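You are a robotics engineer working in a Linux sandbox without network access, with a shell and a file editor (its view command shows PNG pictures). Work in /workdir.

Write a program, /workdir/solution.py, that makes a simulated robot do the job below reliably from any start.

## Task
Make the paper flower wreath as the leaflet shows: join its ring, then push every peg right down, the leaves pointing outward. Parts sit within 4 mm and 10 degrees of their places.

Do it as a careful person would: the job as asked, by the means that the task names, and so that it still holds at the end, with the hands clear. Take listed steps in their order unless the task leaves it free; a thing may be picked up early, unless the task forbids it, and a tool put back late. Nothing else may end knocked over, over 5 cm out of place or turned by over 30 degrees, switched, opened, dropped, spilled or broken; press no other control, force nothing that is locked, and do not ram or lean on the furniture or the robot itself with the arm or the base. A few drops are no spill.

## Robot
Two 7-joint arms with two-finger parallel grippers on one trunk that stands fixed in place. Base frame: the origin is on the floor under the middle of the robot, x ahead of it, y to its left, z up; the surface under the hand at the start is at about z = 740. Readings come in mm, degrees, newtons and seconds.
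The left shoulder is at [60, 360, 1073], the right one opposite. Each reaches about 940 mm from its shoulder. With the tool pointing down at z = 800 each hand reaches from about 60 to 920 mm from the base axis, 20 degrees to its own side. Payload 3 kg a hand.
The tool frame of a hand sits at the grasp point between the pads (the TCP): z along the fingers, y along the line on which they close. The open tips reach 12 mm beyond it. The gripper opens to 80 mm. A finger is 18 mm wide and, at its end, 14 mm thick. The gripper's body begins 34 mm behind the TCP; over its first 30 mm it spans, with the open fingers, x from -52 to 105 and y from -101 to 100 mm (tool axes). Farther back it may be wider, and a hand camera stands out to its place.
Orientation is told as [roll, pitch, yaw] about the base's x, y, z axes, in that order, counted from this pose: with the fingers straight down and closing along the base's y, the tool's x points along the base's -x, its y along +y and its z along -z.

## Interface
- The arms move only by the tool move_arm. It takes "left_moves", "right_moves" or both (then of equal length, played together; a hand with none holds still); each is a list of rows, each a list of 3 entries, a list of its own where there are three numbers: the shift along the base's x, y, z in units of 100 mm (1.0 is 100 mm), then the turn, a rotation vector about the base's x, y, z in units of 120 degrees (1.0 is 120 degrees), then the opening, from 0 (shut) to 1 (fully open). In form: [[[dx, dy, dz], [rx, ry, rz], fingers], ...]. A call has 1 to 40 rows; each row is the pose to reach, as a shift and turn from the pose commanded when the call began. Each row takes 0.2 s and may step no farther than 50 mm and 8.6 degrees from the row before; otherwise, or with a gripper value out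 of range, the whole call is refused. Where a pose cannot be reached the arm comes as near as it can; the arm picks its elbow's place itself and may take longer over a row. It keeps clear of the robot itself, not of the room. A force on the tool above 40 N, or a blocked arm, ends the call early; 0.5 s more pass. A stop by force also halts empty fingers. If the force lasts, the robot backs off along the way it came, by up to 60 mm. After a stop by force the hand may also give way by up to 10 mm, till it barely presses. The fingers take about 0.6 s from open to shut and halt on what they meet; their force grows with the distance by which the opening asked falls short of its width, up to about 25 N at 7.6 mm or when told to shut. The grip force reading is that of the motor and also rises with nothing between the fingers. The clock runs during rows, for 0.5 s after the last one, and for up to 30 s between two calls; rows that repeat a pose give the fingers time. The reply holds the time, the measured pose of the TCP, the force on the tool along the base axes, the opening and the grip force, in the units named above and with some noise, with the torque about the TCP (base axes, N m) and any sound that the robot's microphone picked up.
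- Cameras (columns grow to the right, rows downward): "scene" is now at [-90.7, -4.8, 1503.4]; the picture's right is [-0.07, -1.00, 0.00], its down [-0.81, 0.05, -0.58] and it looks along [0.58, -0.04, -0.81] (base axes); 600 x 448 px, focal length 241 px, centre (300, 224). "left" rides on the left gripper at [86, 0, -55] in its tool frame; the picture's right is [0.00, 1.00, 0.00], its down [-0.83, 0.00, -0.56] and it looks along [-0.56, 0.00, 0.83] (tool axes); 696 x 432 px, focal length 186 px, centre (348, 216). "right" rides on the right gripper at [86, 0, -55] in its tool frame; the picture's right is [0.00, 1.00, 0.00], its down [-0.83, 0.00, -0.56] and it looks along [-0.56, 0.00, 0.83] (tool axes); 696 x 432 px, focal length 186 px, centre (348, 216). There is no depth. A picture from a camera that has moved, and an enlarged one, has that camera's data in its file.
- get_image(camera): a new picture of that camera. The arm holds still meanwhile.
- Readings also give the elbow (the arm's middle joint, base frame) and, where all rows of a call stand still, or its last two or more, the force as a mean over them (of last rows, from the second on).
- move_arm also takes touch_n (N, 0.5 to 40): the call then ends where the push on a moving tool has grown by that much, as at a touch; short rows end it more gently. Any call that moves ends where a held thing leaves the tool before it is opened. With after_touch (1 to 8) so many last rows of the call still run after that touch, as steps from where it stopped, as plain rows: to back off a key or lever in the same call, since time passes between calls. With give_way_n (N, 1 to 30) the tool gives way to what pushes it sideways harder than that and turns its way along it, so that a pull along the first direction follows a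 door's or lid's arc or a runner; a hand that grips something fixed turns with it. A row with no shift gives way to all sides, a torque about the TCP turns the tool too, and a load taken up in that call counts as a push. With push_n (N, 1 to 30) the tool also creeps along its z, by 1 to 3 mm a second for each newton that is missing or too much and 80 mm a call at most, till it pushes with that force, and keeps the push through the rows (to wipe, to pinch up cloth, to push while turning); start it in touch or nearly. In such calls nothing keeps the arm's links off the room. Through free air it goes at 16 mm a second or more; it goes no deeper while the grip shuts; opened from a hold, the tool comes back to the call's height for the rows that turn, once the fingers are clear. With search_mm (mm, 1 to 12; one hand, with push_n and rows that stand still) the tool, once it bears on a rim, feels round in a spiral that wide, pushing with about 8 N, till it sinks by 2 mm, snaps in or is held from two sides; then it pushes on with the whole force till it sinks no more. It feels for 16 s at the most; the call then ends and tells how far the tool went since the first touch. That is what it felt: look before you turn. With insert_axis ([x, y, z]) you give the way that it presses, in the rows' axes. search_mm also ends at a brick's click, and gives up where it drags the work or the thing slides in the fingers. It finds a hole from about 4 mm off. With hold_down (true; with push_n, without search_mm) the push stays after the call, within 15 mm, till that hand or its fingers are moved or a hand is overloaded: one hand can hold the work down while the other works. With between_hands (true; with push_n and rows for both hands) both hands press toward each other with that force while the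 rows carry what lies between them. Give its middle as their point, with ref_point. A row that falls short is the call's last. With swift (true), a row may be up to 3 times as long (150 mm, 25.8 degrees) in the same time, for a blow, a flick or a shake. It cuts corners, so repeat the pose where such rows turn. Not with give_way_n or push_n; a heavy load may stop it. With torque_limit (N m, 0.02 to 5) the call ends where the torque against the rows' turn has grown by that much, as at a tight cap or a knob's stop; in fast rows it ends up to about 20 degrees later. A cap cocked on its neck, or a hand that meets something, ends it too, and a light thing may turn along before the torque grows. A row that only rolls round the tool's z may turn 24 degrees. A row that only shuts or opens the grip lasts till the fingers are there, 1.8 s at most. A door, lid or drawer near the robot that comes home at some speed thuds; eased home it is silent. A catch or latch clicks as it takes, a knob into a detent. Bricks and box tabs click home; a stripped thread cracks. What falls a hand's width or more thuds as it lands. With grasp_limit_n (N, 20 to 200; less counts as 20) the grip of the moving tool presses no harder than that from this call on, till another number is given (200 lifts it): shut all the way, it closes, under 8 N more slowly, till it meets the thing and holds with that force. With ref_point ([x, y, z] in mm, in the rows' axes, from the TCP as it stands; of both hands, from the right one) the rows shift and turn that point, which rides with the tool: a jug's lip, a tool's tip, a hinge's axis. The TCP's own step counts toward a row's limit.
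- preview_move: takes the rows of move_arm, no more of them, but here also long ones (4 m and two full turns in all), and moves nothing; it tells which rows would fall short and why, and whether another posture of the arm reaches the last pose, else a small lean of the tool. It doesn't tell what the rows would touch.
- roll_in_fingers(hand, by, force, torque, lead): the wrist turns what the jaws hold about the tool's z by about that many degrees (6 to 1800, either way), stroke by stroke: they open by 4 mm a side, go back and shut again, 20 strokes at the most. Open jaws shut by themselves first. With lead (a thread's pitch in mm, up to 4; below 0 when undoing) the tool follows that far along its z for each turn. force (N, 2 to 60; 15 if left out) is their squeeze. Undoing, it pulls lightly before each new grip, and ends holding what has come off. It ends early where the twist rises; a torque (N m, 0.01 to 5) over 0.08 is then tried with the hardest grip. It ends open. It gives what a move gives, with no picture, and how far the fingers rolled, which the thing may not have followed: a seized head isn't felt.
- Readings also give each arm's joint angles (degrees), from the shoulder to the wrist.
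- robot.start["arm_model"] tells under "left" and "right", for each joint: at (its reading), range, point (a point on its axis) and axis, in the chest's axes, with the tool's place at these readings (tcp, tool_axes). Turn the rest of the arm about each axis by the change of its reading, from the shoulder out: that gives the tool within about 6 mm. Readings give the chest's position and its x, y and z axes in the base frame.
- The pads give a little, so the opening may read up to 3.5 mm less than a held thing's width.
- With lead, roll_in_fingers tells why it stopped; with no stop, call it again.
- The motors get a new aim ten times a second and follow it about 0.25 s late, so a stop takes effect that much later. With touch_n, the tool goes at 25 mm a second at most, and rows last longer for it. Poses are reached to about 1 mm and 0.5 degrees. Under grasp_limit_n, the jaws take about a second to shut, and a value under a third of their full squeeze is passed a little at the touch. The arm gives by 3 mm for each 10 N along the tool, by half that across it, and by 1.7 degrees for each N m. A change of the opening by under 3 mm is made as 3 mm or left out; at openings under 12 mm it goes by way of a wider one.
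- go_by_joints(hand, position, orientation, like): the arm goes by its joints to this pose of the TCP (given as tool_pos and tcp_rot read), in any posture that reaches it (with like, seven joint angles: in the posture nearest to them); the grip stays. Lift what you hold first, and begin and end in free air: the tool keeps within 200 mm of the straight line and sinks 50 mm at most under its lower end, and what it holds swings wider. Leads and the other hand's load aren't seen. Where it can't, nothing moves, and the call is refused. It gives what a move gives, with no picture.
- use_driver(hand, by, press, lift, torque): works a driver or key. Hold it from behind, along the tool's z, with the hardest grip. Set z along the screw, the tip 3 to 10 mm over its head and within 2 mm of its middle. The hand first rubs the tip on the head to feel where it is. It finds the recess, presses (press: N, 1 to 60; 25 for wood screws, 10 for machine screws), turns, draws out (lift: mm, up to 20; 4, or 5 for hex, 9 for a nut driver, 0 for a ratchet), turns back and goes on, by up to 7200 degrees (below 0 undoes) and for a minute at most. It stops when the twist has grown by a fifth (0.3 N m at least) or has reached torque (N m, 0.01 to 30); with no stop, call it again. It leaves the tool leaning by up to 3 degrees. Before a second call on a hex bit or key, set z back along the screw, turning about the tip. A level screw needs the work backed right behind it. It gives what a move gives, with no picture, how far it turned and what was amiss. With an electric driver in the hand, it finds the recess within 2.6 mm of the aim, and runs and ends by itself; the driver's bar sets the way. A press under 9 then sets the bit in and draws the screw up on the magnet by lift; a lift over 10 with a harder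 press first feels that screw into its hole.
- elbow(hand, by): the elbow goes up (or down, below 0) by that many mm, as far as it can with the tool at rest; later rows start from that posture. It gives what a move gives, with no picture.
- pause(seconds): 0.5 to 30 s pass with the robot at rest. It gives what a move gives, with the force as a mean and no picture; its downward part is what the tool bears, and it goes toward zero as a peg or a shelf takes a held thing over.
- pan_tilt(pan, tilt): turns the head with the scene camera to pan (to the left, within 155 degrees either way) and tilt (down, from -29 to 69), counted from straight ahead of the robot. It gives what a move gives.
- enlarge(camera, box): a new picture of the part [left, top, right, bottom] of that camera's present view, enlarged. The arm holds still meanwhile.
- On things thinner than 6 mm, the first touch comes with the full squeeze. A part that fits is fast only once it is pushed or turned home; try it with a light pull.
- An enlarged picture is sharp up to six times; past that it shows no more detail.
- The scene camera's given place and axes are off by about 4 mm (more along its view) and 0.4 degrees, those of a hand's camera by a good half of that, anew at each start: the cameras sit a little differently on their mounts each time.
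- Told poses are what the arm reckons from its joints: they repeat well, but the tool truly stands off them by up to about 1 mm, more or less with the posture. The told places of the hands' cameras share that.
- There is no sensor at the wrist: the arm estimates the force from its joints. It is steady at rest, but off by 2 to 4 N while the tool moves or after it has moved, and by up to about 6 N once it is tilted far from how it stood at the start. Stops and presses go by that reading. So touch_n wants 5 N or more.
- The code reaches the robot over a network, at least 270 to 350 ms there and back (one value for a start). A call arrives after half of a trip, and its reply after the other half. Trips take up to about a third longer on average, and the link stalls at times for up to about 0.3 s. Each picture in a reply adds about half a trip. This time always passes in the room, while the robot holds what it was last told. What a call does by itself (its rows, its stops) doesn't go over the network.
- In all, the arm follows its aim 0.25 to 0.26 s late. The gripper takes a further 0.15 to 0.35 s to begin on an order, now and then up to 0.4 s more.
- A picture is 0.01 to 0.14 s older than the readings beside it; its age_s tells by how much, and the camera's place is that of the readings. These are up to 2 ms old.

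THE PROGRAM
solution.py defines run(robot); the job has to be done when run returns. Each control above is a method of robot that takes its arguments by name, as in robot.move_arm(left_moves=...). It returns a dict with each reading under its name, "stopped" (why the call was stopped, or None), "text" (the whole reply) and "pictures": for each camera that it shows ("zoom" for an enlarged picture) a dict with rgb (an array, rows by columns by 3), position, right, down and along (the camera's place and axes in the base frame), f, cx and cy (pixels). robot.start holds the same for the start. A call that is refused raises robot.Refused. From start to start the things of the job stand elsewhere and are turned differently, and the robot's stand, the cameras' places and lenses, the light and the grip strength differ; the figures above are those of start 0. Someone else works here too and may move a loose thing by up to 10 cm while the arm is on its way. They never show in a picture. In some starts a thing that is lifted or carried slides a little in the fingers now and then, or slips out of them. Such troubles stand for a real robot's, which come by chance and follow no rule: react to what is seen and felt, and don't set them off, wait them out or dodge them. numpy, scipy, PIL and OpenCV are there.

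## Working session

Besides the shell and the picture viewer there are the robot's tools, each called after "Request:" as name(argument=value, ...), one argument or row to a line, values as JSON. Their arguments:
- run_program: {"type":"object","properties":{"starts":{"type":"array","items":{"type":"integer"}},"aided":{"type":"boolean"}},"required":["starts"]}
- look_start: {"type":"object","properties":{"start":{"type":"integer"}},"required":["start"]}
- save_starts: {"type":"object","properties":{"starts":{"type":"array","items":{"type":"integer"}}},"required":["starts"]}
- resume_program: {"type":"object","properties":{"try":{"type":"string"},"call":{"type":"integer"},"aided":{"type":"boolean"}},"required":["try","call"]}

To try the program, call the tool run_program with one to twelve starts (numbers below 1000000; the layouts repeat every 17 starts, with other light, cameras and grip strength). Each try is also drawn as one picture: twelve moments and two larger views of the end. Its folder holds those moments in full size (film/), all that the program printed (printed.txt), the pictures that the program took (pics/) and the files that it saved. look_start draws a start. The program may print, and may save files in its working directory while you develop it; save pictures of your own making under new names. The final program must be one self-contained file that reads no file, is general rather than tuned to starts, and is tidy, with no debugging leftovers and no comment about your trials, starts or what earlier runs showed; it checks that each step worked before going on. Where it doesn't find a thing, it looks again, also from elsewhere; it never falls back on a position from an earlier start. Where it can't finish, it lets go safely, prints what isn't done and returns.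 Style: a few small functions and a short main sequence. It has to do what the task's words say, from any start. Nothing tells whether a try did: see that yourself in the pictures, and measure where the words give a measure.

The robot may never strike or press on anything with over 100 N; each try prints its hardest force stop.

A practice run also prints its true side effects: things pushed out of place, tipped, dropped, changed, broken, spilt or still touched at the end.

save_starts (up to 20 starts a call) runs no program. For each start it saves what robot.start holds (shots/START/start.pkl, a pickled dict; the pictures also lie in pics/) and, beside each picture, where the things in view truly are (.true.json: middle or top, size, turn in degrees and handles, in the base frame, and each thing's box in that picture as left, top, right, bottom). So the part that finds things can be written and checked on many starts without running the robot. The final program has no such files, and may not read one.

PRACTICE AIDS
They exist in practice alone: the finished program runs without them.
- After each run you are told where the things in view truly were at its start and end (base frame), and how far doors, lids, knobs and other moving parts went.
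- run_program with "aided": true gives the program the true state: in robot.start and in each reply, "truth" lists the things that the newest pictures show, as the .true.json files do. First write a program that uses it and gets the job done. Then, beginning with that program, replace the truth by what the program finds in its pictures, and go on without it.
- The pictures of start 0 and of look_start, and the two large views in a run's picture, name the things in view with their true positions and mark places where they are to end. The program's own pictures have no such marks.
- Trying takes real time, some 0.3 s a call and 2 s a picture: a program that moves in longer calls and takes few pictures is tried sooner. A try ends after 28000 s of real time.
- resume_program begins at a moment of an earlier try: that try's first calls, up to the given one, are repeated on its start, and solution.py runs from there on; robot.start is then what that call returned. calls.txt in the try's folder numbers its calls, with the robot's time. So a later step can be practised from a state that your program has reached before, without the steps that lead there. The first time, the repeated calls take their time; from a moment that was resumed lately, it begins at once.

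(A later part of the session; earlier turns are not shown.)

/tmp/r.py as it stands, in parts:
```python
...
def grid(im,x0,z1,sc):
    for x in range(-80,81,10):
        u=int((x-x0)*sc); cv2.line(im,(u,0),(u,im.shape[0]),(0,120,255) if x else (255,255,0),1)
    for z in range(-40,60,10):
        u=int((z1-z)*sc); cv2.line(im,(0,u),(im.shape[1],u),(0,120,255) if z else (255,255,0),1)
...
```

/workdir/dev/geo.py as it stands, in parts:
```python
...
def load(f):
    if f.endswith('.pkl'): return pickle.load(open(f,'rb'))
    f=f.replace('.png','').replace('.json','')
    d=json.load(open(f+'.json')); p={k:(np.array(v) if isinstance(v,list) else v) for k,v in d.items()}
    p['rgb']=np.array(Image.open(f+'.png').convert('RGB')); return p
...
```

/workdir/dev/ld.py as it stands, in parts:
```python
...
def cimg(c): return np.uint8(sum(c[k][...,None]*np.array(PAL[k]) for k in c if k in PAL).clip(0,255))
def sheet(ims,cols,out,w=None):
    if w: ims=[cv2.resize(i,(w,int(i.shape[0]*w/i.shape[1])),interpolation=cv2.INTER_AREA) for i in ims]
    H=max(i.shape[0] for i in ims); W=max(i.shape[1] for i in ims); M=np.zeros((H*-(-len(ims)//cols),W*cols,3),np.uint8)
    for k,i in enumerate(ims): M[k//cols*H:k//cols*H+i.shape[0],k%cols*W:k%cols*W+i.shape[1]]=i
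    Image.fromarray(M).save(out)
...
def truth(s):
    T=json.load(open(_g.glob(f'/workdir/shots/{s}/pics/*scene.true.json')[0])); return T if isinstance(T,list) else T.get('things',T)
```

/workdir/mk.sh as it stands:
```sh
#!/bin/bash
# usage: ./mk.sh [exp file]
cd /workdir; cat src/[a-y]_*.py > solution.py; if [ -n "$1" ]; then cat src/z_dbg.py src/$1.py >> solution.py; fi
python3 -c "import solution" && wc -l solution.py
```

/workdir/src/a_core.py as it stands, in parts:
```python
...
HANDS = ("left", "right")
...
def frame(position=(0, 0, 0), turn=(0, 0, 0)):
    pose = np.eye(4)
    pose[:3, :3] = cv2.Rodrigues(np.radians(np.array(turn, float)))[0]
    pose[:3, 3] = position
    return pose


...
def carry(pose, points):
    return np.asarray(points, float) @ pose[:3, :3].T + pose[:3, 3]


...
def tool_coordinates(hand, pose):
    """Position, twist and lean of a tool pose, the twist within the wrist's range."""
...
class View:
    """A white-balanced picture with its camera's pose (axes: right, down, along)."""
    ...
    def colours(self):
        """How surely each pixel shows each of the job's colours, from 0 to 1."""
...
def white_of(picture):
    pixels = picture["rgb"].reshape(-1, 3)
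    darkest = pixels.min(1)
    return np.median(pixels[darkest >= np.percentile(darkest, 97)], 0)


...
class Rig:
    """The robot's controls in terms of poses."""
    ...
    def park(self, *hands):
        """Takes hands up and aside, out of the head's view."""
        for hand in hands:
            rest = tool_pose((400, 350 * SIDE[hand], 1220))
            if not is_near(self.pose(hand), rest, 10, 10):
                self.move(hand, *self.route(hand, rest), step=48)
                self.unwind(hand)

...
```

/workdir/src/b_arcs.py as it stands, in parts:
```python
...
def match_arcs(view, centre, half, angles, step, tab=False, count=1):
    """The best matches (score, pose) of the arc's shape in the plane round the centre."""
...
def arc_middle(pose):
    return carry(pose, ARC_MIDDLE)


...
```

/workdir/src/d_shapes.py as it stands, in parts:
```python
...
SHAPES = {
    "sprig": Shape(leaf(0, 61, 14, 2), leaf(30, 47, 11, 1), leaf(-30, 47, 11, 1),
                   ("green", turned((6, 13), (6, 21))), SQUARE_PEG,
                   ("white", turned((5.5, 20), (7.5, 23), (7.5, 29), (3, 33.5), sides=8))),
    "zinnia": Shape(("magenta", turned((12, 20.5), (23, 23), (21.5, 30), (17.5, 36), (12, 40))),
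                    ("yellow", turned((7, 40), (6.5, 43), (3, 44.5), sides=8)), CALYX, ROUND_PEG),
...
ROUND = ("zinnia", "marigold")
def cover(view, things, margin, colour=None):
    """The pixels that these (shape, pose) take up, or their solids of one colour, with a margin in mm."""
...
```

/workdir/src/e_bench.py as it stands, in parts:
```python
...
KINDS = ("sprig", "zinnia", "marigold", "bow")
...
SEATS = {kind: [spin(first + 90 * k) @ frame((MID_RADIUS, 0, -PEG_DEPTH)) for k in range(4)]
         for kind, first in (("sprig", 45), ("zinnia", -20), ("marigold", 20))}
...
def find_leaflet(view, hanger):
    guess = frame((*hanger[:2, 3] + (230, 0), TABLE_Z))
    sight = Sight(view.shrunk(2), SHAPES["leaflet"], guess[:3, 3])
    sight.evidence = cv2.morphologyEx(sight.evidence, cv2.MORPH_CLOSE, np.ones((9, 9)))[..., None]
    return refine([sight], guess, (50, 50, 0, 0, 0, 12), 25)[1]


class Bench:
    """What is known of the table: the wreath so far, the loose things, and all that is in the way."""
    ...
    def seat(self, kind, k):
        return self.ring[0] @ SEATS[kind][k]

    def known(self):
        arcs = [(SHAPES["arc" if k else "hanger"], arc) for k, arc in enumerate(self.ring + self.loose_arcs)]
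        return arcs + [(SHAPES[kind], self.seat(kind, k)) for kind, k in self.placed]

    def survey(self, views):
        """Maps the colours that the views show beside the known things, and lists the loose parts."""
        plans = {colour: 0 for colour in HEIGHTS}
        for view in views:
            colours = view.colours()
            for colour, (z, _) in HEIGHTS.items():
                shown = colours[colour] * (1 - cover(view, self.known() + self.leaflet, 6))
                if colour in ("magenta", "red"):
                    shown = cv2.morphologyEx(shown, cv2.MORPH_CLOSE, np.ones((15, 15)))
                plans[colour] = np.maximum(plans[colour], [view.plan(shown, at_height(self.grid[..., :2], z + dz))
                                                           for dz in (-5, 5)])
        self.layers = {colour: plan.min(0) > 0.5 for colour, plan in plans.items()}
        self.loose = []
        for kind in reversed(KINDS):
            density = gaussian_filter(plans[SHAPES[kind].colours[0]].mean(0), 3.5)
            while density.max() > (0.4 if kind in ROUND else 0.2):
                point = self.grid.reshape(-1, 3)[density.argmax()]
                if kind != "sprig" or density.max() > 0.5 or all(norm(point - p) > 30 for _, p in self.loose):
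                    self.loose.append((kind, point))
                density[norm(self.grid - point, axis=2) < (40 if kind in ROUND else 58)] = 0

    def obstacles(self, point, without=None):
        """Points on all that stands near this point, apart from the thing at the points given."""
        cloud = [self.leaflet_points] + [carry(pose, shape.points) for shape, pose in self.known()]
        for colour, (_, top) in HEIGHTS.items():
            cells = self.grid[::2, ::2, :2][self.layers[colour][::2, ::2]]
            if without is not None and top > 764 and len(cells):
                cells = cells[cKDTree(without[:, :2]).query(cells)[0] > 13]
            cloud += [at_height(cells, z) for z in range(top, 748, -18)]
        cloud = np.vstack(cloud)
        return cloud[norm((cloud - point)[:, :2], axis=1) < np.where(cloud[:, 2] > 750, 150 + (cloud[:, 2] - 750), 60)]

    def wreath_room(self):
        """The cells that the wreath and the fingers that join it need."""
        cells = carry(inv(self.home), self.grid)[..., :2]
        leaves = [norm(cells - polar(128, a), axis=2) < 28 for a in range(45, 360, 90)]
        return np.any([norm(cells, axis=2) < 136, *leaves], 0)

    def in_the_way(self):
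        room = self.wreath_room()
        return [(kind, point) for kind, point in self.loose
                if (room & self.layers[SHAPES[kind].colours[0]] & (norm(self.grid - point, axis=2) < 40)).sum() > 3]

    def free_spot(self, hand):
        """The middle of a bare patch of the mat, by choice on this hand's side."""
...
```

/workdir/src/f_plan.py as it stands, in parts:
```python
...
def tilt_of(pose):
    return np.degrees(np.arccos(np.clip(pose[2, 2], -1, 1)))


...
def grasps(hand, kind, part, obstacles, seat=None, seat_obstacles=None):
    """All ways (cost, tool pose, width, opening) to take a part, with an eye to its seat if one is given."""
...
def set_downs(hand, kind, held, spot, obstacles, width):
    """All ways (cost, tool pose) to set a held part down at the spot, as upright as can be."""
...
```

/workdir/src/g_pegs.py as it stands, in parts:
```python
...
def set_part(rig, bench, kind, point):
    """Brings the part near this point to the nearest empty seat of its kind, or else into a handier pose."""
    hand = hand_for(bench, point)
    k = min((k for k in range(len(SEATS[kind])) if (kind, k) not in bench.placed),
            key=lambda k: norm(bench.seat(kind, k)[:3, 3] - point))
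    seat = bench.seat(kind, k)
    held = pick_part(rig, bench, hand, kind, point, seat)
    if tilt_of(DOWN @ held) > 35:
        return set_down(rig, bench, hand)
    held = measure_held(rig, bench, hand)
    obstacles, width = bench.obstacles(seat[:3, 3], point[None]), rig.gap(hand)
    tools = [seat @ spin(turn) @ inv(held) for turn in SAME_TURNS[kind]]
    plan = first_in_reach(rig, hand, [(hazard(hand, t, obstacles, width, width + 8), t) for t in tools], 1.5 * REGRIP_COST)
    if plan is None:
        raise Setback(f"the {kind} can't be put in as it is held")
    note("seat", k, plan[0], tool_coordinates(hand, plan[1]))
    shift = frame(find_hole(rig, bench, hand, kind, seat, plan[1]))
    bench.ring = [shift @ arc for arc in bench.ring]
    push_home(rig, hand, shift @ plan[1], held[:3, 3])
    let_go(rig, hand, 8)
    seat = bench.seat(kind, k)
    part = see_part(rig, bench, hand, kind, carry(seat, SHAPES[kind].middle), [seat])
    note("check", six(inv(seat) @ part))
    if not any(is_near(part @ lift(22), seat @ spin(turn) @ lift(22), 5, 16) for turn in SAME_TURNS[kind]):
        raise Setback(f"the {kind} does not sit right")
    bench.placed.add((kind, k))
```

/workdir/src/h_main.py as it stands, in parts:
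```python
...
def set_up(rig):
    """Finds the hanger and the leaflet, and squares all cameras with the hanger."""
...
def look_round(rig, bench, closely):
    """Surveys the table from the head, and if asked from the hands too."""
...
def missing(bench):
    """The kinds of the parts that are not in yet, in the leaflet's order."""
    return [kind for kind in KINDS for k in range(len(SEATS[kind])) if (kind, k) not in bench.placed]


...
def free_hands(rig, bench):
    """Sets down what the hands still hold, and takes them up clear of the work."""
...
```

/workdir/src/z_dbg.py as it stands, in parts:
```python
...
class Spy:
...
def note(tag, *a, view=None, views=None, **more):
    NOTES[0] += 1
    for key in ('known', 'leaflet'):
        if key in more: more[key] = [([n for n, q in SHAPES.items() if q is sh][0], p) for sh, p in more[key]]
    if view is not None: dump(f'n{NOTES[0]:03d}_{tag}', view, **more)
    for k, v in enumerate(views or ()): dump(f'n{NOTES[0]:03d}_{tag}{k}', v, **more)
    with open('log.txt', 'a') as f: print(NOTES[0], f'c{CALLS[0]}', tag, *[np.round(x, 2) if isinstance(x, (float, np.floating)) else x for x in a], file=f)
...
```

```bash
cd /workdir && cat > /tmp/t.py <<'E'
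import time
exec(open('dev/ld.py').read())
ims=[]
for s in range(17):
    d=f"runs/{'007' if s<12 else '008'}_start{s}"
    p=pickle.load(open(d+'/sc_m.pkl','rb')); w=white_of(p); v=View(p,white=w)
    V=[View(pickle.load(open(d+f'/sc_{k}.pkl','rb')),white=w) for k in 'lr']+[v]
    sc,h=match_arcs(v,(640,50,767),(200,200),range(-15,16,5),2.5,True)[0]
    T=truth(s); a=[t for t in T if 'arc' in t['name']]; dx=min(t['centre'][0] for t in a)-325; dy=a[0]['centre'][1]+320
    H=frame((456+dx,dy-25,767))
    for q in V: q.pose=frame(arc_middle(H)-arc_middle(h))@q.told
    b=Bench(H,find_leaflet(v,H)); b.loose_arcs=[a for _,a in match_arcs(v,(500,-250,767),(250,150),range(-15,16,5),2.5,False,3)]
    t=time.time(); b.survey(V); t=time.time()-t; T=[x for x in truth(s) if 'arc' not in x['name']]
    o=[]
    for kind,P in b.loose:
        dd=min(norm(P[:2]-x['centre'][:2]) for x in T if kind in x['name'])
        if dd>17: o.append(f'{kind[:3]}{(P-H[:3,3])[:2].round()} e{dd:.0f}')
    way=b.in_the_way(); sp=[b.free_spot(hh) for hh in HANDS]
    print(s,round(t,1),len(b.loose),*o,'| way',*[k[:3] for k,P in way],*[(q-H[:3,3])[:2] for q in sp])
    im=cimg({k:x*1. for k,x in b.layers.items()}); im[b.wreath_room()&(im[...,0]==0)]//=2; im=im[::-1,::-1].copy()
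    for P,c in [(P,(255,255,255)) for _,P in b.loose]+[(P,(0,255,255)) for P in sp]:
        i,j=((P-b.grid[0,0])[:2]/3).astype(int); cv2.circle(im,(im.shape[1]-1-j,im.shape[0]-1-i),2,c,-1)
    ims.append(im[30:])
    if s in (0,12):
      for kind,part in (('zinnia',frame((481,262,750))),('sprig',frame((600,200,749),(0,15,0))),('bow',frame((500,300,762),(90,0,0)))):
        own=carry(part,SHAPES[kind].points); t=time.time(); ob=b.obstacles(part[:3,3],own); seat=b.seat(kind,0)
        G=sorted(grasps('left',kind,part,ob,seat,b.obstacles(seat[:3,3])),key=lambda g:g[0]); print(kind,len(ob),len(G),round(time.time()-t,1),round(G[0][0],1),tool_coordinates('left',G[0][1]),G[0][2:])
        S=min(set_downs('left',kind,inv(G[0][1])@part,sp[0],b.obstacles(sp[0]),G[0][2]),key=lambda g:g[0]); print('   down',S[0],tool_coordinates('left',S[1]),tilt_of(S[1]@inv(G[0][1])@part))
sheet(ims[1:],4,'/tmp/m.png',450)
E
python3 /tmp/t.py
```

```text
0 0.2 17 bow[-54. 366.] e94 bow[ 24. 288.] e118 bow[-54. 207.] e216 bow[-129.  363.] e166 | way [105. 171.] [  66. -168.]
zinnia 1466 528 0.2 1.7 [481. 262. 783.   0.   0.  -0.] (46, 60)
   down 0.007718915119767189 [561.  146.  782.5   0.    0.   -0. ] 0.0
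sprig 2063 304 0.1 3.8 [607.51 200.   777.01   0.     0.    15.  ] (14, 34)
   down 0.029282988980412483 [540.23 146.   778.5    0.     0.    -0.  ] 0.0
bow 1430 292 0.2 40.2 [500. 276. 766. -90.  -0.   0.] (73, 80)
   down 18.206555366516113 [559.99 144.99 768.39  45.    24.31 -24.31] 55.62500000000001
1 0.1 18 bow[ 27. 291.] e74 bow[-51. 369.] e76 bow[-162.  411.] e193 bow[-147.  102.] e314 bow[ 45. 411.] e50 | way [111. 180.] [  66. -168.]
2 0.1 17 bow[-129.  357.] e160 bow[-54. 357.] e91 bow[-129.  165.] e284 bow[-153.   48.] e398 spr[312. 264.] e21 | way [105. 171.] [  69. -168.]
3 0.2 17 bow[-120.  195.] e18 bow[ 24. 288.] e174 bow[-54. 366.] e175 bow[-102.  120.] e94 bow[-132.  252.] e43 zin[-144.  441.] e26 | way bow mar zin [105. 165.] [ -96. -162.]
4 0.2 17 bow[-60. 366.] e110 bow[-138.  366.] e188 bow[-75. 183.] e217 bow[-141.   66.] e351 | way [111. 165.] [-102. -162.]
5 0.2 18 bow[ 30. 348.] e17 bow[ 24. 285.] e79 bow[-51. 363.] e75 bow[-126.  360.] e150 bow[-69.  39.] e338 bow[ 42. 405.] e45 | way bow mar zin [ 81. 156.] [  66. -168.]
6 0.2 19 bow[ 69. 369.] e20 bow[ 27. 282.] e115 bow[-48. 360.] e122 bow[-141.  357.] e213 bow[-123.  -36.] e467 mar[-12. 288.] e41 mar[-90. 288.] e37 | way bow mar mar zin [ 99. 204.] [  66. -165.]
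7 0.2 18 bow[ 24. 288.] e76 bow[-54. 366.] e78 bow[-132.  363.] e156 bow[-54. 210.] e173 bow[ 42. 411.] e50 | way mar mar [123. 204.] [  66. -168.]
8 0.2 17 bow[ 27. 288.] e231 bow[-75. 210.] e110 bow[-45. 369.] e269 bow[-120.  372.] e261 | way bow mar spr [ 72. 159.] [ -96. -162.]
9 0.2 18 bow[ 30. 288.] e76 bow[-126.  363.] e151 bow[-51. 363.] e76 bow[-75. -81.] e456 bow[ 45. 408.] e48 spr[264. 288.] e21 | way bow mar zin [117. 201.] [  69. -165.]
10 0.2 18 bow[ 24. 291.] e73 bow[-57. 369.] e81 bow[-150.  396.] e177 bow[-69.  51.] e327 bow[ 42. 414.] e53 | way bow zin [ 87. 162.] [  69. -168.]
11 0.2 18 bow[-54. 363.] e79 bow[ 24. 288.] e77 bow[-147.  360.] e172 bow[-153.  -15.] e420 bow[ 42. 408.] e46 | way mar [ 90. 162.] [ -96. -162.]
12 0.2 18 bow[-12. 270.] e101 bow[-57. 210.] e174 bow[-57. 366.] e81 bow[-135.  366.] e159 mar[-21. 267.] e38 | way mar [-102. -162.] [-102. -162.]
zinnia 1488 528 0.2 5.4 [481. 262. 783. -30.  -0.  -0.] (46, 60)
   down 0.007718915119767189 [ 405.  -186.   782.5  -90.    -0.     0. ] 0.0
sprig 1503 304 0.1 8.5 [607.85 200.   781.     0.     0.     5.  ] (14, 34)
   down 0.1897511536628012 [ 420.18 -201.18  782.44 -225.      7.07    7.07] 0.0
bow 1603 292 0.2 88.9 [500.69 275.32 765.88 -89.12   9.9   10.05] (73, 80)
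   down 14.44728409126676 [ 405.05 -184.46  771.6   -90.    -34.36    1.05] 45.77844806016591
13 0.2 17 bow[ 24. 285.] e155 bow[-54. 363.] e119 bow[-141.  378.] e188 bow[-123.   75.] e398 | way mar zin [ 93. 186.] [  66. -168.]
14 0.2 18 bow[ 33. 348.] e18 bow[ 24. 288.] e76 bow[-54. 366.] e79 bow[-132.  360.] e157 bow[-33. -78.] e446 bow[ 45. 405.] e46 spr[189. 240.] e19 | way bow zin [114. 162.] [  72. -165.]
15 0.2 17 bow[ 30. 294.] e71 bow[-51. 369.] e105 bow[-129.  369.] e183 bow[-96.  -6.] e396 | way bow mar zin [108. 171.] [  66. -168.]
16 0.2 18 bow[  0. 384.] e27 bow[-57. 363.] e87 bow[ 24. 288.] e110 bow[ 51. 414.] e32 bow[-141.  360.] e168 bow[-66.  96.] e315 | way bow zin [-102. -162.] [-102. -162.]
```

View /tmp/m.png

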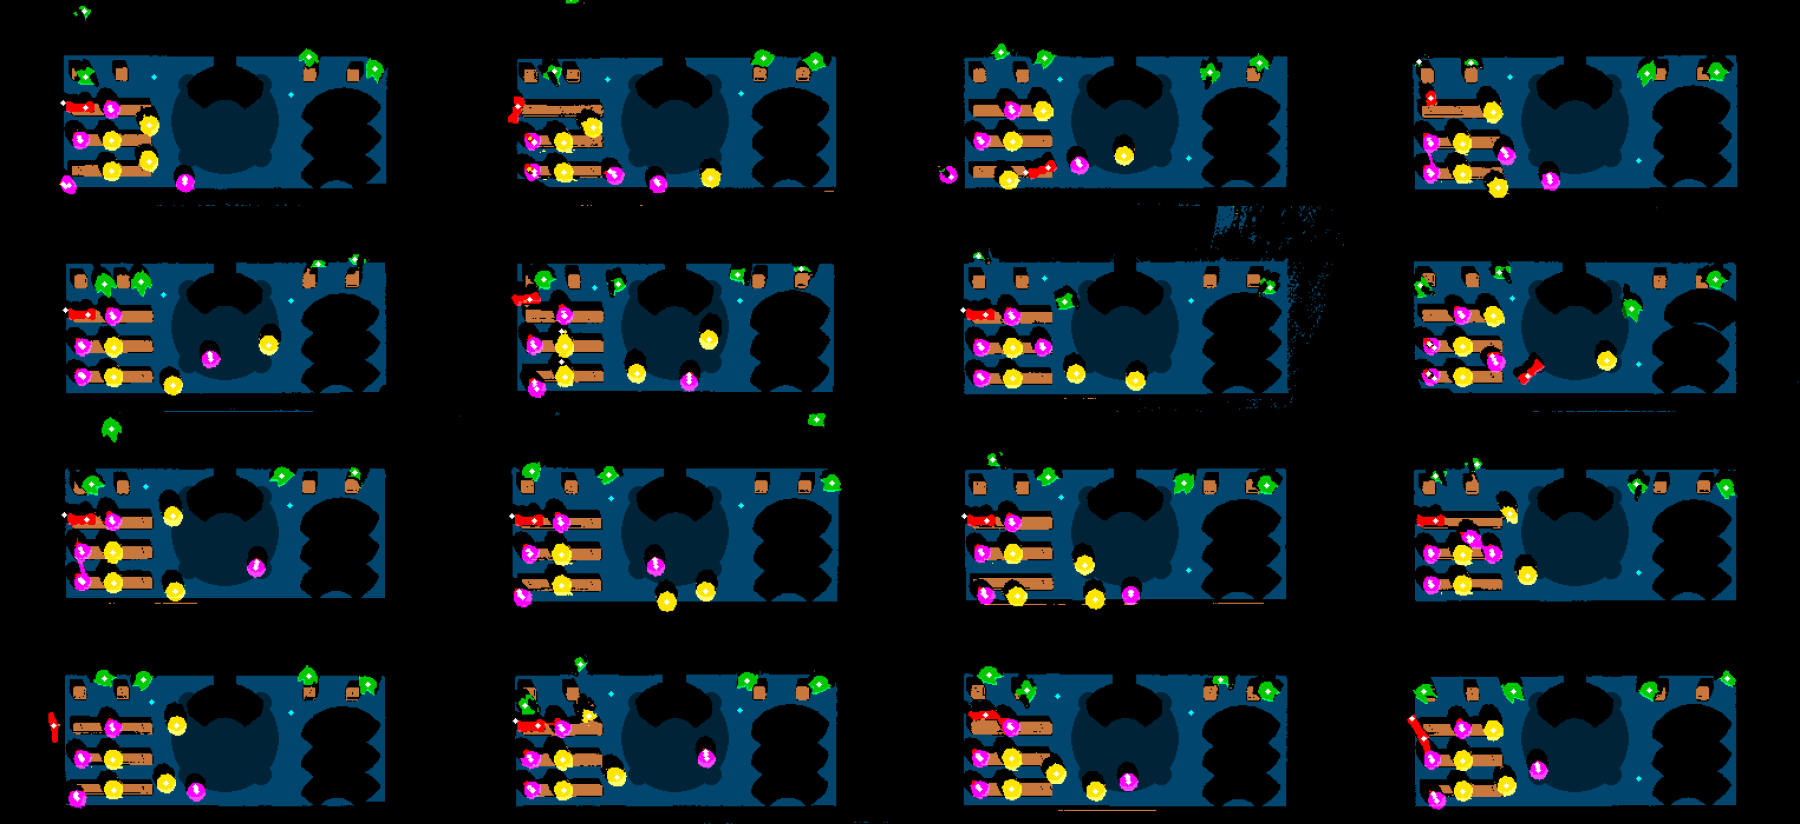

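```bash
cd /workdir && python3 - <<'E'
s=open('/workdir/src/e_bench.py').read()
s=s.replace('''                shown = colours[colour] * (1 - cover(view, self.known() + self.leaflet, 6))
                if colour in ("magenta", "red"):
                    shown = cv2.morphologyEx(shown, cv2.MORPH_CLOSE, np.ones((15, 15)))
''','''                shown = cv2.morphologyEx(colours[colour] * unknown, cv2.MORPH_OPEN, np.ones((3, 3)))
''').replace('''            colours = view.colours()
            for colour, (z, _)''','''            colours, unknown = view.colours(), 1 - cover(view, self.known() + self.leaflet, 6)
            for colour, (z, _)''')
a=s.index("        for kind in reversed(KINDS)"); b=s.index("    def obstacles")
s=s[:a]+'''        for kind in KINDS:
            density = gaussian_filter(plans[SHAPES[kind].colours[0]].mean(0), 4.5)
            for _ in self.empty_seats(kind):
                if density.max() > (0.3 if kind in ROUND else 0.12):
                    point = self.grid.reshape(-1, 3)[density.argmax()]
                    self.loose.append((kind, point))
                    density[norm(self.grid - point, axis=2) < (42 if kind in ROUND else 55)] = 0

'''+s[b:]
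s=s.replace('''    def known(self):''','''    def empty_seats(self, kind):
        return [k for k in range(len(SEATS[kind])) if (kind, k) not in self.placed]

    def known(self):''')
open('/workdir/src/e_bench.py','w').write(s)
s=open('/workdir/src/g_pegs.py').read()
s=s.replace('''min((k for k in range(len(SEATS[kind])) if (kind, k) not in bench.placed),
            key=lambda''','''min(bench.empty_seats(kind), key=lambda''')
open('/workdir/src/g_pegs.py','w').write(s)
s=open('/workdir/src/h_main.py').read()
s=s.replace("for k in range(len(SEATS[kind])) if (kind, k) not in bench.placed]","for _ in bench.empty_seats(kind)]")
open('/workdir/src/h_main.py','w').write(s)
E
python3 /tmp/t.py | grep way
cat > src/exp3.py <<'E'
def run(robot):
    rig = Rig(Spy(robot)); bench = set_up(rig)
    for kind in KINDS:
        for attempt in range(3):
            try:
                look_round(rig, bench, False)
                points = sorted([p for k, p in bench.loose if k == kind], key=lambda p: norm(p - bench.home[:3, 3]))
                keep = SEATS[kind]; SEATS[kind] = keep[:1]
                try: set_part(rig, bench, kind, points[0])
                finally: SEATS[kind] = keep
                if (kind, 0) in bench.placed: break
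            except Setback as e:
                print(e); note('SETBACK', e, rig.state['stopped']); rig.setbacks += 1; free_hands(rig, bench)
        rig.setbacks = 0
    rig.park(*HANDS); print(bench.placed)
E
./mk.sh exp3
```

```text
0 0.1 13 | way [105. 171.] [  66. -168.]
1 0.1 13 | way [111. 180.] [  66. -168.]
2 0.1 13 spr[312. 264.] e21 | way [105. 171.] [  69. -168.]
3 0.1 13 zin[-144.  441.] e26 | way zin mar [105. 165.] [ -96. -162.]
4 0.1 13 | way [111. 165.] [-102. -162.]
5 0.1 13 | way zin mar [ 81. 156.] [  66. -168.]
6 0.1 13 bow[ 72. 366.] e23 | way zin mar mar [ 99. 204.] [  66. -165.]
7 0.1 13 | way mar mar [123. 204.] [  66. -168.]
8 0.1 13 | way spr mar bow [ 72. 159.] [ -96. -162.]
9 0.1 13 spr[264. 288.] e21 | way zin mar [117. 201.] [  69. -165.]
10 0.1 13 | way zin [ 87. 162.] [  69. -168.]
11 0.1 13 | way mar [ 90. 162.] [ -96. -162.]
12 0.1 13 | way mar [-102. -162.] [-102. -162.]
13 0.1 13 | way zin mar [ 93. 186.] [  66. -168.]
14 0.1 13 spr[189. 240.] e19 | way zin [114. 162.] [  72. -165.]
15 0.1 13 | way zin mar [108. 171.] [  66. -168.]
16 0.1 13 | way zin [-102. -162.] [-102. -162.]
1236 solution.py
```

Request:
run_program(
  starts=[0,2],
)

```text
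start 0: the program ran to its end; ended at 536 s after 334 calls; force stops 0; side effects: none; picture: runs/019_start0/film.png
truly, at the start (base frame, mm): wreath arc middle [325.0, -320.0, 758.0], turned -90.0 degrees; wreath arc middle [400.0, -320.0, 758.0], turned -90.0 degrees; wreath arc middle [475.0, -320.0, 758.0], turned -90.0 degrees; leaf sprig middle [571.0, 356.0, 764.0], turned 101.0 degrees; leaf sprig middle [660.0, 307.0, 749.0], turned 176.0 degrees; leaf sprig middle [621.0, -183.0, 754.0], turned -25.0 degrees; leaf sprig middle [580.0, -438.0, 754.0], turned -175.0 degrees; paper zinnia middle [325.0, 340.0, 772.0], turned -90.0 degrees; paper marigold middle [325.0, 262.0, 772.0], turned -90.0 degrees; paper zinnia middle [403.0, 340.0, 772.0], turned -90.0 degrees; paper marigold middle [325.0, 184.0, 772.0], turned -90.0 degrees; paper zinnia middle [403.0, 184.0, 772.0], turned -90.0 degrees; paper marigold middle [403.0, 262.0, 772.0], turned -90.0 degrees; paper zinnia middle [481.0, 262.0, 772.0], turned -90.0 degrees; paper marigold middle [300.0, 71.0, 771.0], turned -49.0 degrees; ribbon bow middle [487.0, 381.0, 766.0], turned -107.0 degrees
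truly, at the end (base frame, mm): wreath arc middle [325.0, -320.0, 758.0], turned -90.0 degrees; wreath arc middle [400.0, -320.0, 758.0], turned -90.0 degrees; wreath arc middle [475.0, -320.0, 758.0], turned -90.0 degrees; leaf sprig middle [571.0, 356.0, 764.0], turned 101.0 degrees; leaf sprig middle [660.0, 307.0, 749.0], turned 176.0 degrees; leaf sprig middle [621.0, -183.0, 754.0], turned -25.0 degrees; leaf sprig middle [580.0, -438.0, 754.0], turned -175.0 degrees; paper zinnia middle [325.0, 340.0, 772.0], turned -90.0 degrees; paper marigold middle [325.0, 262.0, 772.0], turned -90.0 degrees; paper zinnia middle [403.0, 340.0, 772.0], turned -90.0 degrees; paper marigold middle [325.0, 184.0, 772.0], turned -90.0 degrees; paper zinnia middle [565.0, 151.0, 771.0], turned 111.0 degrees; paper marigold middle [403.0, 262.0, 772.0], turned -90.0 degrees; paper zinnia middle [481.0, 262.0, 772.0], turned -90.0 degrees; paper marigold middle [541.0, 6.0, 776.0], turned -58.0 degrees; ribbon bow middle [592.0, -25.0, 771.0], turned 90.0 degrees
the fingers met something beside the sprig
the fingers met something beside the sprig
the fingers met something beside the sprig
the zinnia is not in the fingers as planned
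the zinnia is not in the fingers as planned
the zinnia is not in the fingers as planned
the hole for the marigold is not in sight
{('bow', 0), ('marigold', 0)}

start 2: the program ran to its end; ended at 534 s after 340 calls; force stops 0; side effects: wreath marigold broken; wreath zinnia broken; picture: runs/019_start2/film.png
truly, at the start (base frame, mm): wreath arc middle [325.0, -170.0, 758.0], turned -90.0 degrees; wreath arc middle [400.0, -170.0, 758.0], turned -90.0 degrees; wreath arc middle [475.0, -170.0, 758.0], turned -90.0 degrees; leaf sprig middle [580.0, 441.0, 758.0], turned 21.0 degrees; leaf sprig middle [788.0, 394.0, 749.0], turned 60.0 degrees; leaf sprig middle [621.0, -101.0, 753.0], turned 113.0 degrees; leaf sprig middle [609.0, -232.0, 758.0], turned 75.0 degrees; paper zinnia middle [325.0, 490.0, 772.0], turned -90.0 degrees; paper marigold middle [325.0, 412.0, 772.0], turned -90.0 degrees; paper zinnia middle [403.0, 490.0, 772.0], turned -90.0 degrees; paper marigold middle [311.0, 34.0, 771.0], turned 41.0 degrees; paper zinnia middle [294.0, 169.0, 771.0], turned 76.0 degrees; paper marigold middle [403.0, 412.0, 772.0], turned -90.0 degrees; paper zinnia middle [316.0, 279.0, 771.0], turned -115.0 degrees; paper marigold middle [441.0, 338.0, 771.0], turned 26.0 degrees; ribbon bow middle [480.0, 529.0, 766.0], turned -16.0 degrees
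truly, at the end (base frame, mm): wreath arc middle [325.0, -169.0, 758.0], turned -90.0 degrees; wreath arc middle [400.0, -169.0, 758.0], turned -90.0 degrees; wreath arc middle [475.0, -169.0, 758.0], turned -90.0 degrees; leaf sprig middle [580.0, 441.0, 758.0], turned 21.0 degrees; leaf sprig middle [788.0, 394.0, 749.0], turned 60.0 degrees; leaf sprig middle [541.0, 212.0, 770.0], turned 44.0 degrees; leaf sprig middle [609.0, -232.0, 758.0], turned 75.0 degrees; paper zinnia middle [325.0, 490.0, 772.0], turned -90.0 degrees; paper marigold middle [325.0, 412.0, 772.0], turned -90.0 degrees; paper zinnia middle [403.0, 490.0, 772.0], turned -90.0 degrees; paper marigold middle [541.0, 159.0, 776.0], turned 118.0 degrees; paper zinnia middle [566.0, 317.0, 771.0], turned -155.0 degrees; paper marigold middle [403.0, 412.0, 772.0], turned -90.0 degrees; paper zinnia middle [316.0, 279.0, 771.0], turned -115.0 degrees; paper marigold middle [441.0, 338.0, 771.0], turned 26.0 degrees; ribbon bow middle [590.0, 126.0, 771.0], turned 89.0 degrees
the zinnia is not in the fingers as planned
the zinnia is not in the fingers as planned
{('marigold', 0), ('bow', 0), ('sprig', 0)}
```

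```bash
cd /workdir && cut -c1-190 runs/019_start2/log.txt | grep -v survey; cat runs/019_start2/printed.txt | head; grep -i -E "sound|crack|crunch|stop" runs/019_start2/spy.txt | cut -c1-300 | head; head -c 600 runs/019_start2/calls.txt
```

```text
1 c14 cal left 594 [456.03 126.44 767.67   0.    -0.    -0.56] [ 0.69  2.09 -1.59  0.24  0.    0.39]
2 c26 cal right 797 [456.86 124.52 767.17   0.    -0.24  -0.04] [ 1.08  0.14 -3.5  -0.12 -0.17  0.17]
4 c40 part sprig 1516.11 [ 634.85 -128.17  740.28   -5.56   -0.68  112.98] 4.74
5 c41 grasp 4.41 [ 632.71 -127.1   769.18  113.05   -2.11   -4.24] [-0. -0. 29. -0. -0. -0.] 14
6 c45 gap 13.9 [ 0.45  0.2  -0.01 -0.07  0.29 -0.16]
7 c54 held sprig 474.13 [ 0.17  0.42 -0.61 -1.01 -0.65 -1.06 -1.93]
8 c55 seat 0 2.88 [520.3  187.19 783.75  46.18   0.08   1.19]
9 c57 hole 0.48 [0.  0.4 0. ]
10 c67 tap [0 0] 6.45 [-0.46  0.54] [-2.1, 2.1, -0.3]
11 c68 home 13.95 [-3.1, -0.7, 7.9]
12 c80 part sprig 1308.73 [520.93 189.57 755.03   0.93   1.06  45.53] 1.38
13 c80 check [1.33 0.52 0.89 1.41 0.78 0.57]
15 c95 part zinnia 1277.15 [295.48 168.87 749.01  -2.15  -1.76   2.23] 2.78
16 c96 preview left hand would fall short: row 4 (row 4: joint 4 at its end (1 is at the shoulder); short by 33.0 mm and 0.0 degrees; another posture of the arm reaches the last pose)
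17 c97 preview left hand would fall short: row 3 (row 3: joint 4 at its end (1 is at the shoulder); short by 33.0 mm and 0.0 degrees; another posture of the arm reaches the last pose)
18 c98 preview left hand would fall short: row 4 (row 4: joint 4 at its end (1 is at the shoulder); short by 33.0 mm and 0.0 degrees; another posture of the arm reaches the last pose)
19 c99 preview left hand would fall short: row 8, 9 (row 8: joint 7 at its end (1 is at the shoulder); short by 0.0 mm and 4.0 degrees; another posture of the arm reaches the last pose)
20 c100 preview left hand would fall short: row 3 (row 3: joint 4 at its end (1 is at the shoulder); short by 33.0 mm and 0.0 degrees; another posture of the arm reaches the last pose)
21 c101 grasp 0.8 [ 294.44  170.09  781.97 -102.76   -2.12   -1.81] [   0.   -0.   33.   -0.   -0. -105.] 46
22 c105 gap 39.4 [ 0.84 -0.56  0.72 -0.07 -0.03 -0.1 ]
23 c120 held zinnia -79.16 [-1.02  0.57  1.7   1.6   1.29  0.    1.33]
24 c120 SETBACK the zinnia is not in the fingers as planned None
25 c122 set_down 0.12 [561.86 304.52 767.17] [561.69 305.43 780.09 -75.    -0.66  -1.74] 0.27
27 c143 part zinnia 761.53 [563.47 302.65 748.02  -4.67  -2.69   2.88] 5.39
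28 c144 grasp 0.89 [561.86 305.3  780.88  32.88  -4.6   -2.8 ] [ 0.  0. 33.  0. -0. 30.] 46
29 c148 gap 38.9 [ 0.25  0.6  -0.48 -0.19  0.24 -0.15]
30 c158 held zinnia -148.32 [-1.95  1.25  4.17  8.58  3.11  0.    1.23]
31 c158 SETBACK the zinnia is not in the fingers as planned None
32 c160 preview left hand would fall short: row 7, 8 (row 7: joint 7 at its end (1 is at the shoulder); short by 2.0 mm and 9.0 degrees; another posture of the arm reaches the last pose)
33 c161 preview left hand would fall short: row 7, 8 (row 7: joint 7 at its end (1 is at the shoulder); short by 2.0 mm and 24.0 degrees; another posture of the arm reaches the last pose)
34 c162 set_down 1.13 [519.86 283.52 767.17] [ 518.92  282.11  778.89 -165.      7.86    0.42] 1.12
36 c188 part zinnia 900.21 [561.63 269.48 787.94 -92.08 113.02 -18.83] 143.95
37 c189 grasp 47.38 [580.55 274.94 765.25  17.8   -2.65   3.32] [  -1.29   -2.23   29.94   71.59 -124.01   26.06] 46
38 c193 gap 38.3 [ 1.12  0.62 -0.09 -0.32 -0.17  0.15]
39 c195 set_down 31.09 [552.86 328.52 767.17] [553.31 328.98 771.15 -45.   -19.52 -19.37] 112.67
41 c217 part marigold 2187.51 [314.96  38.65 749.88  14.07  -8.54   2.97] 16.46
42 c218 grasp 1.26 [310.32  30.53 781.53  62.99  14.29  -8.17] [-0.  0. 33.  0. -0. 60.] 46
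43 c222 gap 41.6 [ 0.15 -0.54 -0.22  0.29 -0.16  0.01]
44 c231 held marigold 867.24 [ -0.03  -1.29   0.61 -16.05   5.98   0.    -1.85]
45 c232 seat 0 3.11 [545.26 153.13 786.28 139.92   9.01  14.46]
46 c234 hole 0.22 [0. 0. 0.]
47 c241 tap [0 0] 3.07 [-0.17  0.67] [-3.4, -0.8, 5.1]
48 c245 tap [1.7 0. ] 1.47 [2.47 0.42] [-3.3, -1.5, 8.8]
49 c256 tap [0.85 1.47] 1.47 [1.29 2.05] [-5.3, -1.7, 7.3]
50 c267 tap [-0.85  1.47] 6.86 [-0.85  1.39] [-0.3, 2.1, -0.3]
51 c268 home 14.45 [-3.8, 0.3, 8.3]
52 c280 part marigold 1731.99 [545.81 163.21 754.17  12.81  -8.28   1.12] 15.25
53 c280 check [  6.97   5.66  -0.07  11.27 -10.18 -18.74]
55 c294 part bow 2017.17 [481.32 531.81 748.98  -0.78  -5.53 163.43] 3.88
56 c295 grasp 0.35 [ 480.87  530.25  772.93 -106.48    3.72   -1.09] [-0. -0. 24.  0. -0. 90.] 73
57 c300 gap 71.3 [ 0.06  0.21  0.83  0.31  0.02 -0.28]
58 c309 held bow 208.98 [-0.58  2.28  1.57  5.8   0.07  0.79  0.95]
59 c310 seat 0 0.16 [589.97 124.48 776.22  -0.54  -0.33   5.59]
60 c312 hole 0.48 [-0.8  2.5  0. ]
61 c324 tap [0 0] 6.51 [-0.56 -0.14] [0.8, -0.2, 2.2]
62 c325 home 13.1 [-5.7, 0.9, 15.5]
63 c337 part bow 1628.85 [594.15 127.54 753.14  -3.77  -4.21  88.55] 5.1
64 c337 check [ 0.22 -3.43 -1.31 -4.86 -0.28 -1.34]
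the zinnia is not in the fingers as planned
the zinnia is not in the fingers as planned
{('marigold', 0), ('bow', 0), ('sprig', 0)}
105 move_arm 167.4 ('l', 1, [294.1, 171.0, 781.2], [2.3, -1.7, -102.7], [1.0, 0.2, 1.1], 39.4, [-55, -31, 117, 163, 91, 26, -127]) heard: crack
166 move_arm 274.4 ('l', 5, [519.4, 281.4, 779.8], [-7.6, 1.8, -165.0], [1.1, -1.2, 1.0], 38.7, [-26, 28, 32, 137, -51, 29, -115]) stopped in row 5 (left hand): the force on the tool changed by as much as was asked; the commanded pose now lies on the row's line, as far along as the tool got
222 move_arm 362.5 ('r', 1, [310.7, 30.1, 781.7], [-1.1, -16.6, 63.1], [0.6, 1.6, -2.7], 41.6, [49, 25, 17, 147, 45, -11, -45]) heard: crack
281 move_arm 448.3 ('r', 18, [432.2, -204.6, 1113.1], [0.1, -0.4, 17.0], [-0.1, 2.0, -1.6], 70.4, [59, -33, -32, 140, -18, 70, 21]) the right forearm leant on something, up to 50 N | hardest press of base, trunk or arm so far: 36 N | stops so far: 1 | stopped in row 16 (right hand): the arm was bloc
286 move_arm 453.9 ('l', 12, [493.5, 633.7, 850.5], [0.0, 0.2, 29.8], [-0.3, -1.2, 2.4], 80.1, [-34, 16, 2, 135, -1, 29, -2]) hardest press of base, trunk or arm so far: 36 N | stops so far: 1
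287 move_arm 454.9 ('l', 1, [493.8, 635.1, 844.2], [-0.1, -0.3, 30.2], [0.7, 0.1, 1.5], 80.1, [-34, 17, 2, 135, -1, 28, -2]) hardest press of base, trunk or arm so far: 36 N | stops so far: 1
289 move_arm 457.1 ('l', 4, [486.2, 526.7, 850.1], [0.3, -0.1, 29.9], [0.3, 1.2, 1.1], 80.1, [-26, 10, 4, 146, -2, 25, 10]) hardest press of base, trunk or arm so far: 36 N | stops so far: 1
290 move_arm 458.1 ('l', 1, [487.4, 526.6, 844.5], [-0.2, 0.3, 29.8], [-0.4, -1.0, 0.9], 80.1, [-26, 11, 5, 145, -1, 24, 9]) hardest press of base, trunk or arm so far: 36 N | stops so far: 1
292 move_arm 460.3 ('l', 4, [584.6, 477.6, 850.7], [0.3, -0.2, 30.4], [-1.0, -1.0, 0.6], 80.1, [-21, 19, 8, 130, -6, 31, 22]) hardest press of base, trunk or arm so far: 36 N | stops so far: 1
293 move_arm 461.3 ('l', 1, [583.0, 479.5, 844.7], [-0.3, -0.1, 29.8], [0.5, -0.8, 0.7], 80.1, [-22, 20, 8, 130, -5, 30, 20]) hardest press of base, trunk or arm so far: 36 N | stops so far: 1
1 1.5 s move_arm
2 4.0 s move_arm
3 5.4 s pan_tilt
4 5.8 s get_image
5 6.3 s enlarge
6 6.8 s enlarge
7 10.2 s move_arm
8 10.6 s enlarge
9 13.6 s move_arm
10 13.9 s enlarge
11 16.4 s move_arm
12 16.7 s enlarge
13 19.1 s move_arm
14 19.4 s enlarge
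15 23.3 s move_arm
16 24.6 s move_arm
17 30.8 s go_by_joints
18 31.9 s move_arm
19 35.7 s move_arm
20 36.0 s enlarge
21 39.3 s move_arm
22 39.6 s enlarge
23 42.2 s move_arm
24 42.5 s enlarge
25 45.0 s move_arm
26 45.3 s enlarge
27 49.6 s move_arm
28 50.0 s enlarge
29 50.5 s enlarge
30 50.9 s enlarge
31 51.7 s preview_move
32 56.0 s move_arm
33 57.0 s m
```

```bash
cd /workdir && cut -c1-170 runs/019_start0/log.txt | grep -v survey; grep -i -E "sound|crack|crunch|stop|touch" runs/019_start0/spy.txt | cut -c1-300 | head -5
```

```text
1 c14 cal left 792 [454.97 -24.5  766.57  -0.     0.    -0.17] [-1.46  2.37  0.32 -0.23 -0.04  0.37]
2 c23 cal right 804 [456.01 -25.32 767.98  -0.    -0.     0.06] [ 0.62 -0.22 -3.28 -0.15 -0.09  0.06]
4 c37 part sprig 683.96 [ 636.29 -157.24  771.12  103.78 -133.77  -23.88] 161.6
5 c38 grasp 117.63 [ 627.83 -153.21  747.57   78.42   -7.06   -0.24] [  -0.65    1.37   25.3    -2.58 -167.55  -29.54] 14
6 c41 SETBACK the fingers met something beside the sprig stopped in row 6 (right hand): the force on the tool changed by as much as was asked; the commanded pose now lies
8 c57 part sprig 619.26 [ 649.79 -196.41  771.37  -36.36 -173.74   -1.79] 177.26
9 c58 grasp 104.53 [ 648.83 -195.7   746.39  -23.64    1.64    2.2 ] [ -0.  -0.  25.   0. 180.   0.] 14
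10 c61 SETBACK the fingers met something beside the sprig stopped in row 7 (right hand): the force on the tool changed by as much as was asked; the commanded pose now lie
12 c77 part sprig 620.16 [ 649.53 -196.98  771.51  -37.44 -173.62   -2.82] 177.02
13 c78 grasp 106.45 [ 648.69 -195.99  746.54  -24.34    2.28    1.93] [ -0.   0.  25.  -0. 180.  -0.] 14
14 c81 SETBACK the fingers met something beside the sprig stopped in row 7 (right hand): the force on the tool changed by as much as was asked; the commanded pose now lie
16 c97 part zinnia 1522.29 [403.77 183.74 749.6   -1.73  -2.41  -1.7 ] 2.97
17 c98 grasp 2.09 [402.39 184.76 782.56 -46.7   -1.76  -2.39] [  0.   0.  33.  -0.  -0. -45.] 46
18 c102 gap 44.8 [ 1.01  0.29 -0.29  0.21 -0.18 -0.31]
19 c111 held zinnia -87.82 [-0.33  0.11  1.8   0.76  3.44  0.    0.36]
20 c111 SETBACK the zinnia is not in the fingers as planned None
21 c113 set_down 0.05 [561.01 145.68 767.98] [560.85 147.34 780.94 -90.    -3.15  -1.66] 0.0
23 c134 part zinnia 1528.71 [561.83 145.5  748.17  -2.31  -1.1    3.87] 2.56
24 c135 grasp 0.81 [ 561.16  146.81  781.14 -191.13   -2.28   -1.17] [ -0.   0.  33.   0.  -0. 165.] 46
25 c139 gap 45.9 [-0.24  0.15  0.24 -0.19  0.31  0.01]
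26 c148 held zinnia -119.73 [0.09 0.54 3.   4.38 0.27 0.   0.67]
27 c148 SETBACK the zinnia is not in the fingers as planned None
28 c150 set_down 0.39 [369.01 130.68 767.98] [368.66 129.98 779.3  -75.     2.42  -3.29] 0.58
30 c171 part zinnia 1322.69 [370.31 131.18 748.31  -0.3   -3.21   6.35] 3.23
31 c172 grasp 0.83 [368.45 131.24 781.26 -83.65  -0.12  -3.22] [  0.   0.  33.  -0.  -0. -90.] 46
32 c176 gap 45.9 [ 0.49 -0.28 -0.46 -0.01 -0.13  0.03]
33 c185 held zinnia -130.67 [-1.68 -0.88  3.64  1.01  5.75 -0.    0.86]
34 c185 SETBACK the zinnia is not in the fingers as planned None
35 c187 set_down 0.21 [564.01 151.68 767.98] [563.03 150.31 779.35  45.     4.87   3.27] 0.0
37 c208 part marigold 2269.88 [301.94  67.68 749.18 -11.48  -6.07  -2.1 ] 12.99
38 c209 grasp 1.09 [298.59  74.3  781.34 -62.1  -11.59  -5.86] [ -0.   0.  33.  -0.  -0. -60.] 46
39 c213 gap 44.0 [ 0.01 -0.04  0.45  0.03  0.09 -0.07]
40 c222 held marigold 847.4 [-0.11  0.54  3.05 12.98  7.79  0.    0.81]
41 c223 seat 0 5.58 [536.42   5.82 783.74  -9.87  -2.38 -14.86]
42 c225 hole 0.17 [-0.8  0.8  0. ]
43 c225 SETBACK the hole for the marigold is not in sight None
44 c227 set_down 1.19 [375.01 127.68 767.98] [373.73 131.38 778.77 -75.   -12.68  -3.58] 1.88
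46 c248 part marigold 2259.39 [379.59 127.12 748.81  -6.94 -12.17   2.66] 14.01
47 c249 grasp 1.83 [372.56 130.92 780.82 -57.33  -6.66 -12.33] [  0.  -0.  33.  -0.  -0. -60.] 46
48 c253 gap 45.1 [-0.36  0.43  0.47  0.08  0.04 -0.06]
49 c262 held marigold 870.11 [-1.05 -0.52  2.79  9.14 12.61  0.    0.75]
50 c263 seat 0 8.38 [537.89   8.33 784.1  -54.89  -8.01 -13.28]
51 c265 hole 0.22 [-0.9  0.6  0. ]
52 c269 tap [0 0] 6.2 [0.21 0.01] [0.3, -1.4, -1.3]
53 c270 home 12.68 [-0.7, 3.5, 13.5]
54 c282 part marigold 1872.67 [544.61   4.06 754.28  -7.7  -11.78   3.48] 14.07
55 c282 check [  4.29  -3.67  -0.4   -9.66 -10.3  -16.48]
57 c296 part bow 1839.16 [488.01 381.22 747.1   -0.72  -1.52  72.67] 1.57
58 c297 grasp 4.2 [487.26 381.08 775.09  72.67   0.3   -1.54] [ 0.  0. 28. -0. -0. -0.] 18
59 c301 gap 17.8 [ 0.16 -0.09 -0.01  0.12  0.34 -0.03]
60 c311 held bow 309.37 [-0.29  0.03  3.58 -0.47  0.76  0.4   0.62]
61 c312 seat 0 13.96 [589.49 -24.55 779.12 -90.31  -0.41  -0.35]
62 c314 hole 0.49 [ 1.  -0.6  0. ]
63 c320 tap [0 0] 7.21 [ 0.33 -0.1 ] [0.4, 0.1, -0.3]
64 c321 home 12.22 [-4.7, 5.4, 12.4]
65 c333 part bow 1726.18 [593.18 -24.92 752.47  -2.68  -2.66  89.45] 3.4
66 c333 check [ 0.24 -2.47 -2.22 -3.4   0.01 -0.58]
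41 move_arm 63.2 ('r', 7, [627.8, -151.1, 763.4], [-1.9, 7.0, 78.3], [-2.6, 0.0, 1.0], 34.0, [-10, 46, 32, 108, -47, 43, -26]) stopped in row 6 (right hand): the force on the tool changed by as much as was asked; the commanded pose now lies on the row's line, as far along as the tool got
61 move_arm 93.4 ('r', 7, [649.2, -195.3, 753.0], [0.7, 2.8, -23.8], [-2.6, 0.2, 2.3], 34.0, [-18, 49, 34, 107, -39, 38, 63]) stopped in row 7 (right hand): the force on the tool changed by as much as was asked; the commanded pose now lies on the row's line, as far along as the tool got
81 move_arm 123.5 ('r', 7, [648.6, -196.1, 753.2], [1.2, 2.6, -24.2], [-2.0, 0.9, 1.4], 34.0, [-18, 48, 33, 108, -39, 37, 63]) stopped in row 7 (right hand): the force on the tool changed by as much as was asked; the commanded pose now lies on the row's line, as far along as the tool got
116 move_arm 182.5 ('l', 6, [561.2, 147.9, 781.4], [1.9, -3.4, -90.4], [1.3, 2.1, -0.1], 44.8, [-4, 32, 24, 128, -27, 22, -50]) stopped in row 6 (left hand): the force on the tool changed by as much as was asked; the commanded pose now lies on the row's line, as far along as the tool got
153 move_arm 242.9 ('l', 6, [368.8, 130.2, 780.3], [4.0, 1.5, -75.1], [0.3, 0.6, 0.6], 45.9, [14, 17, 15, 154, -46, 11, -1]) stopped in row 6 (left hand): the force on the tool changed by as much as was asked; the commanded pose now lies on the row's line, as far along as the tool got
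```

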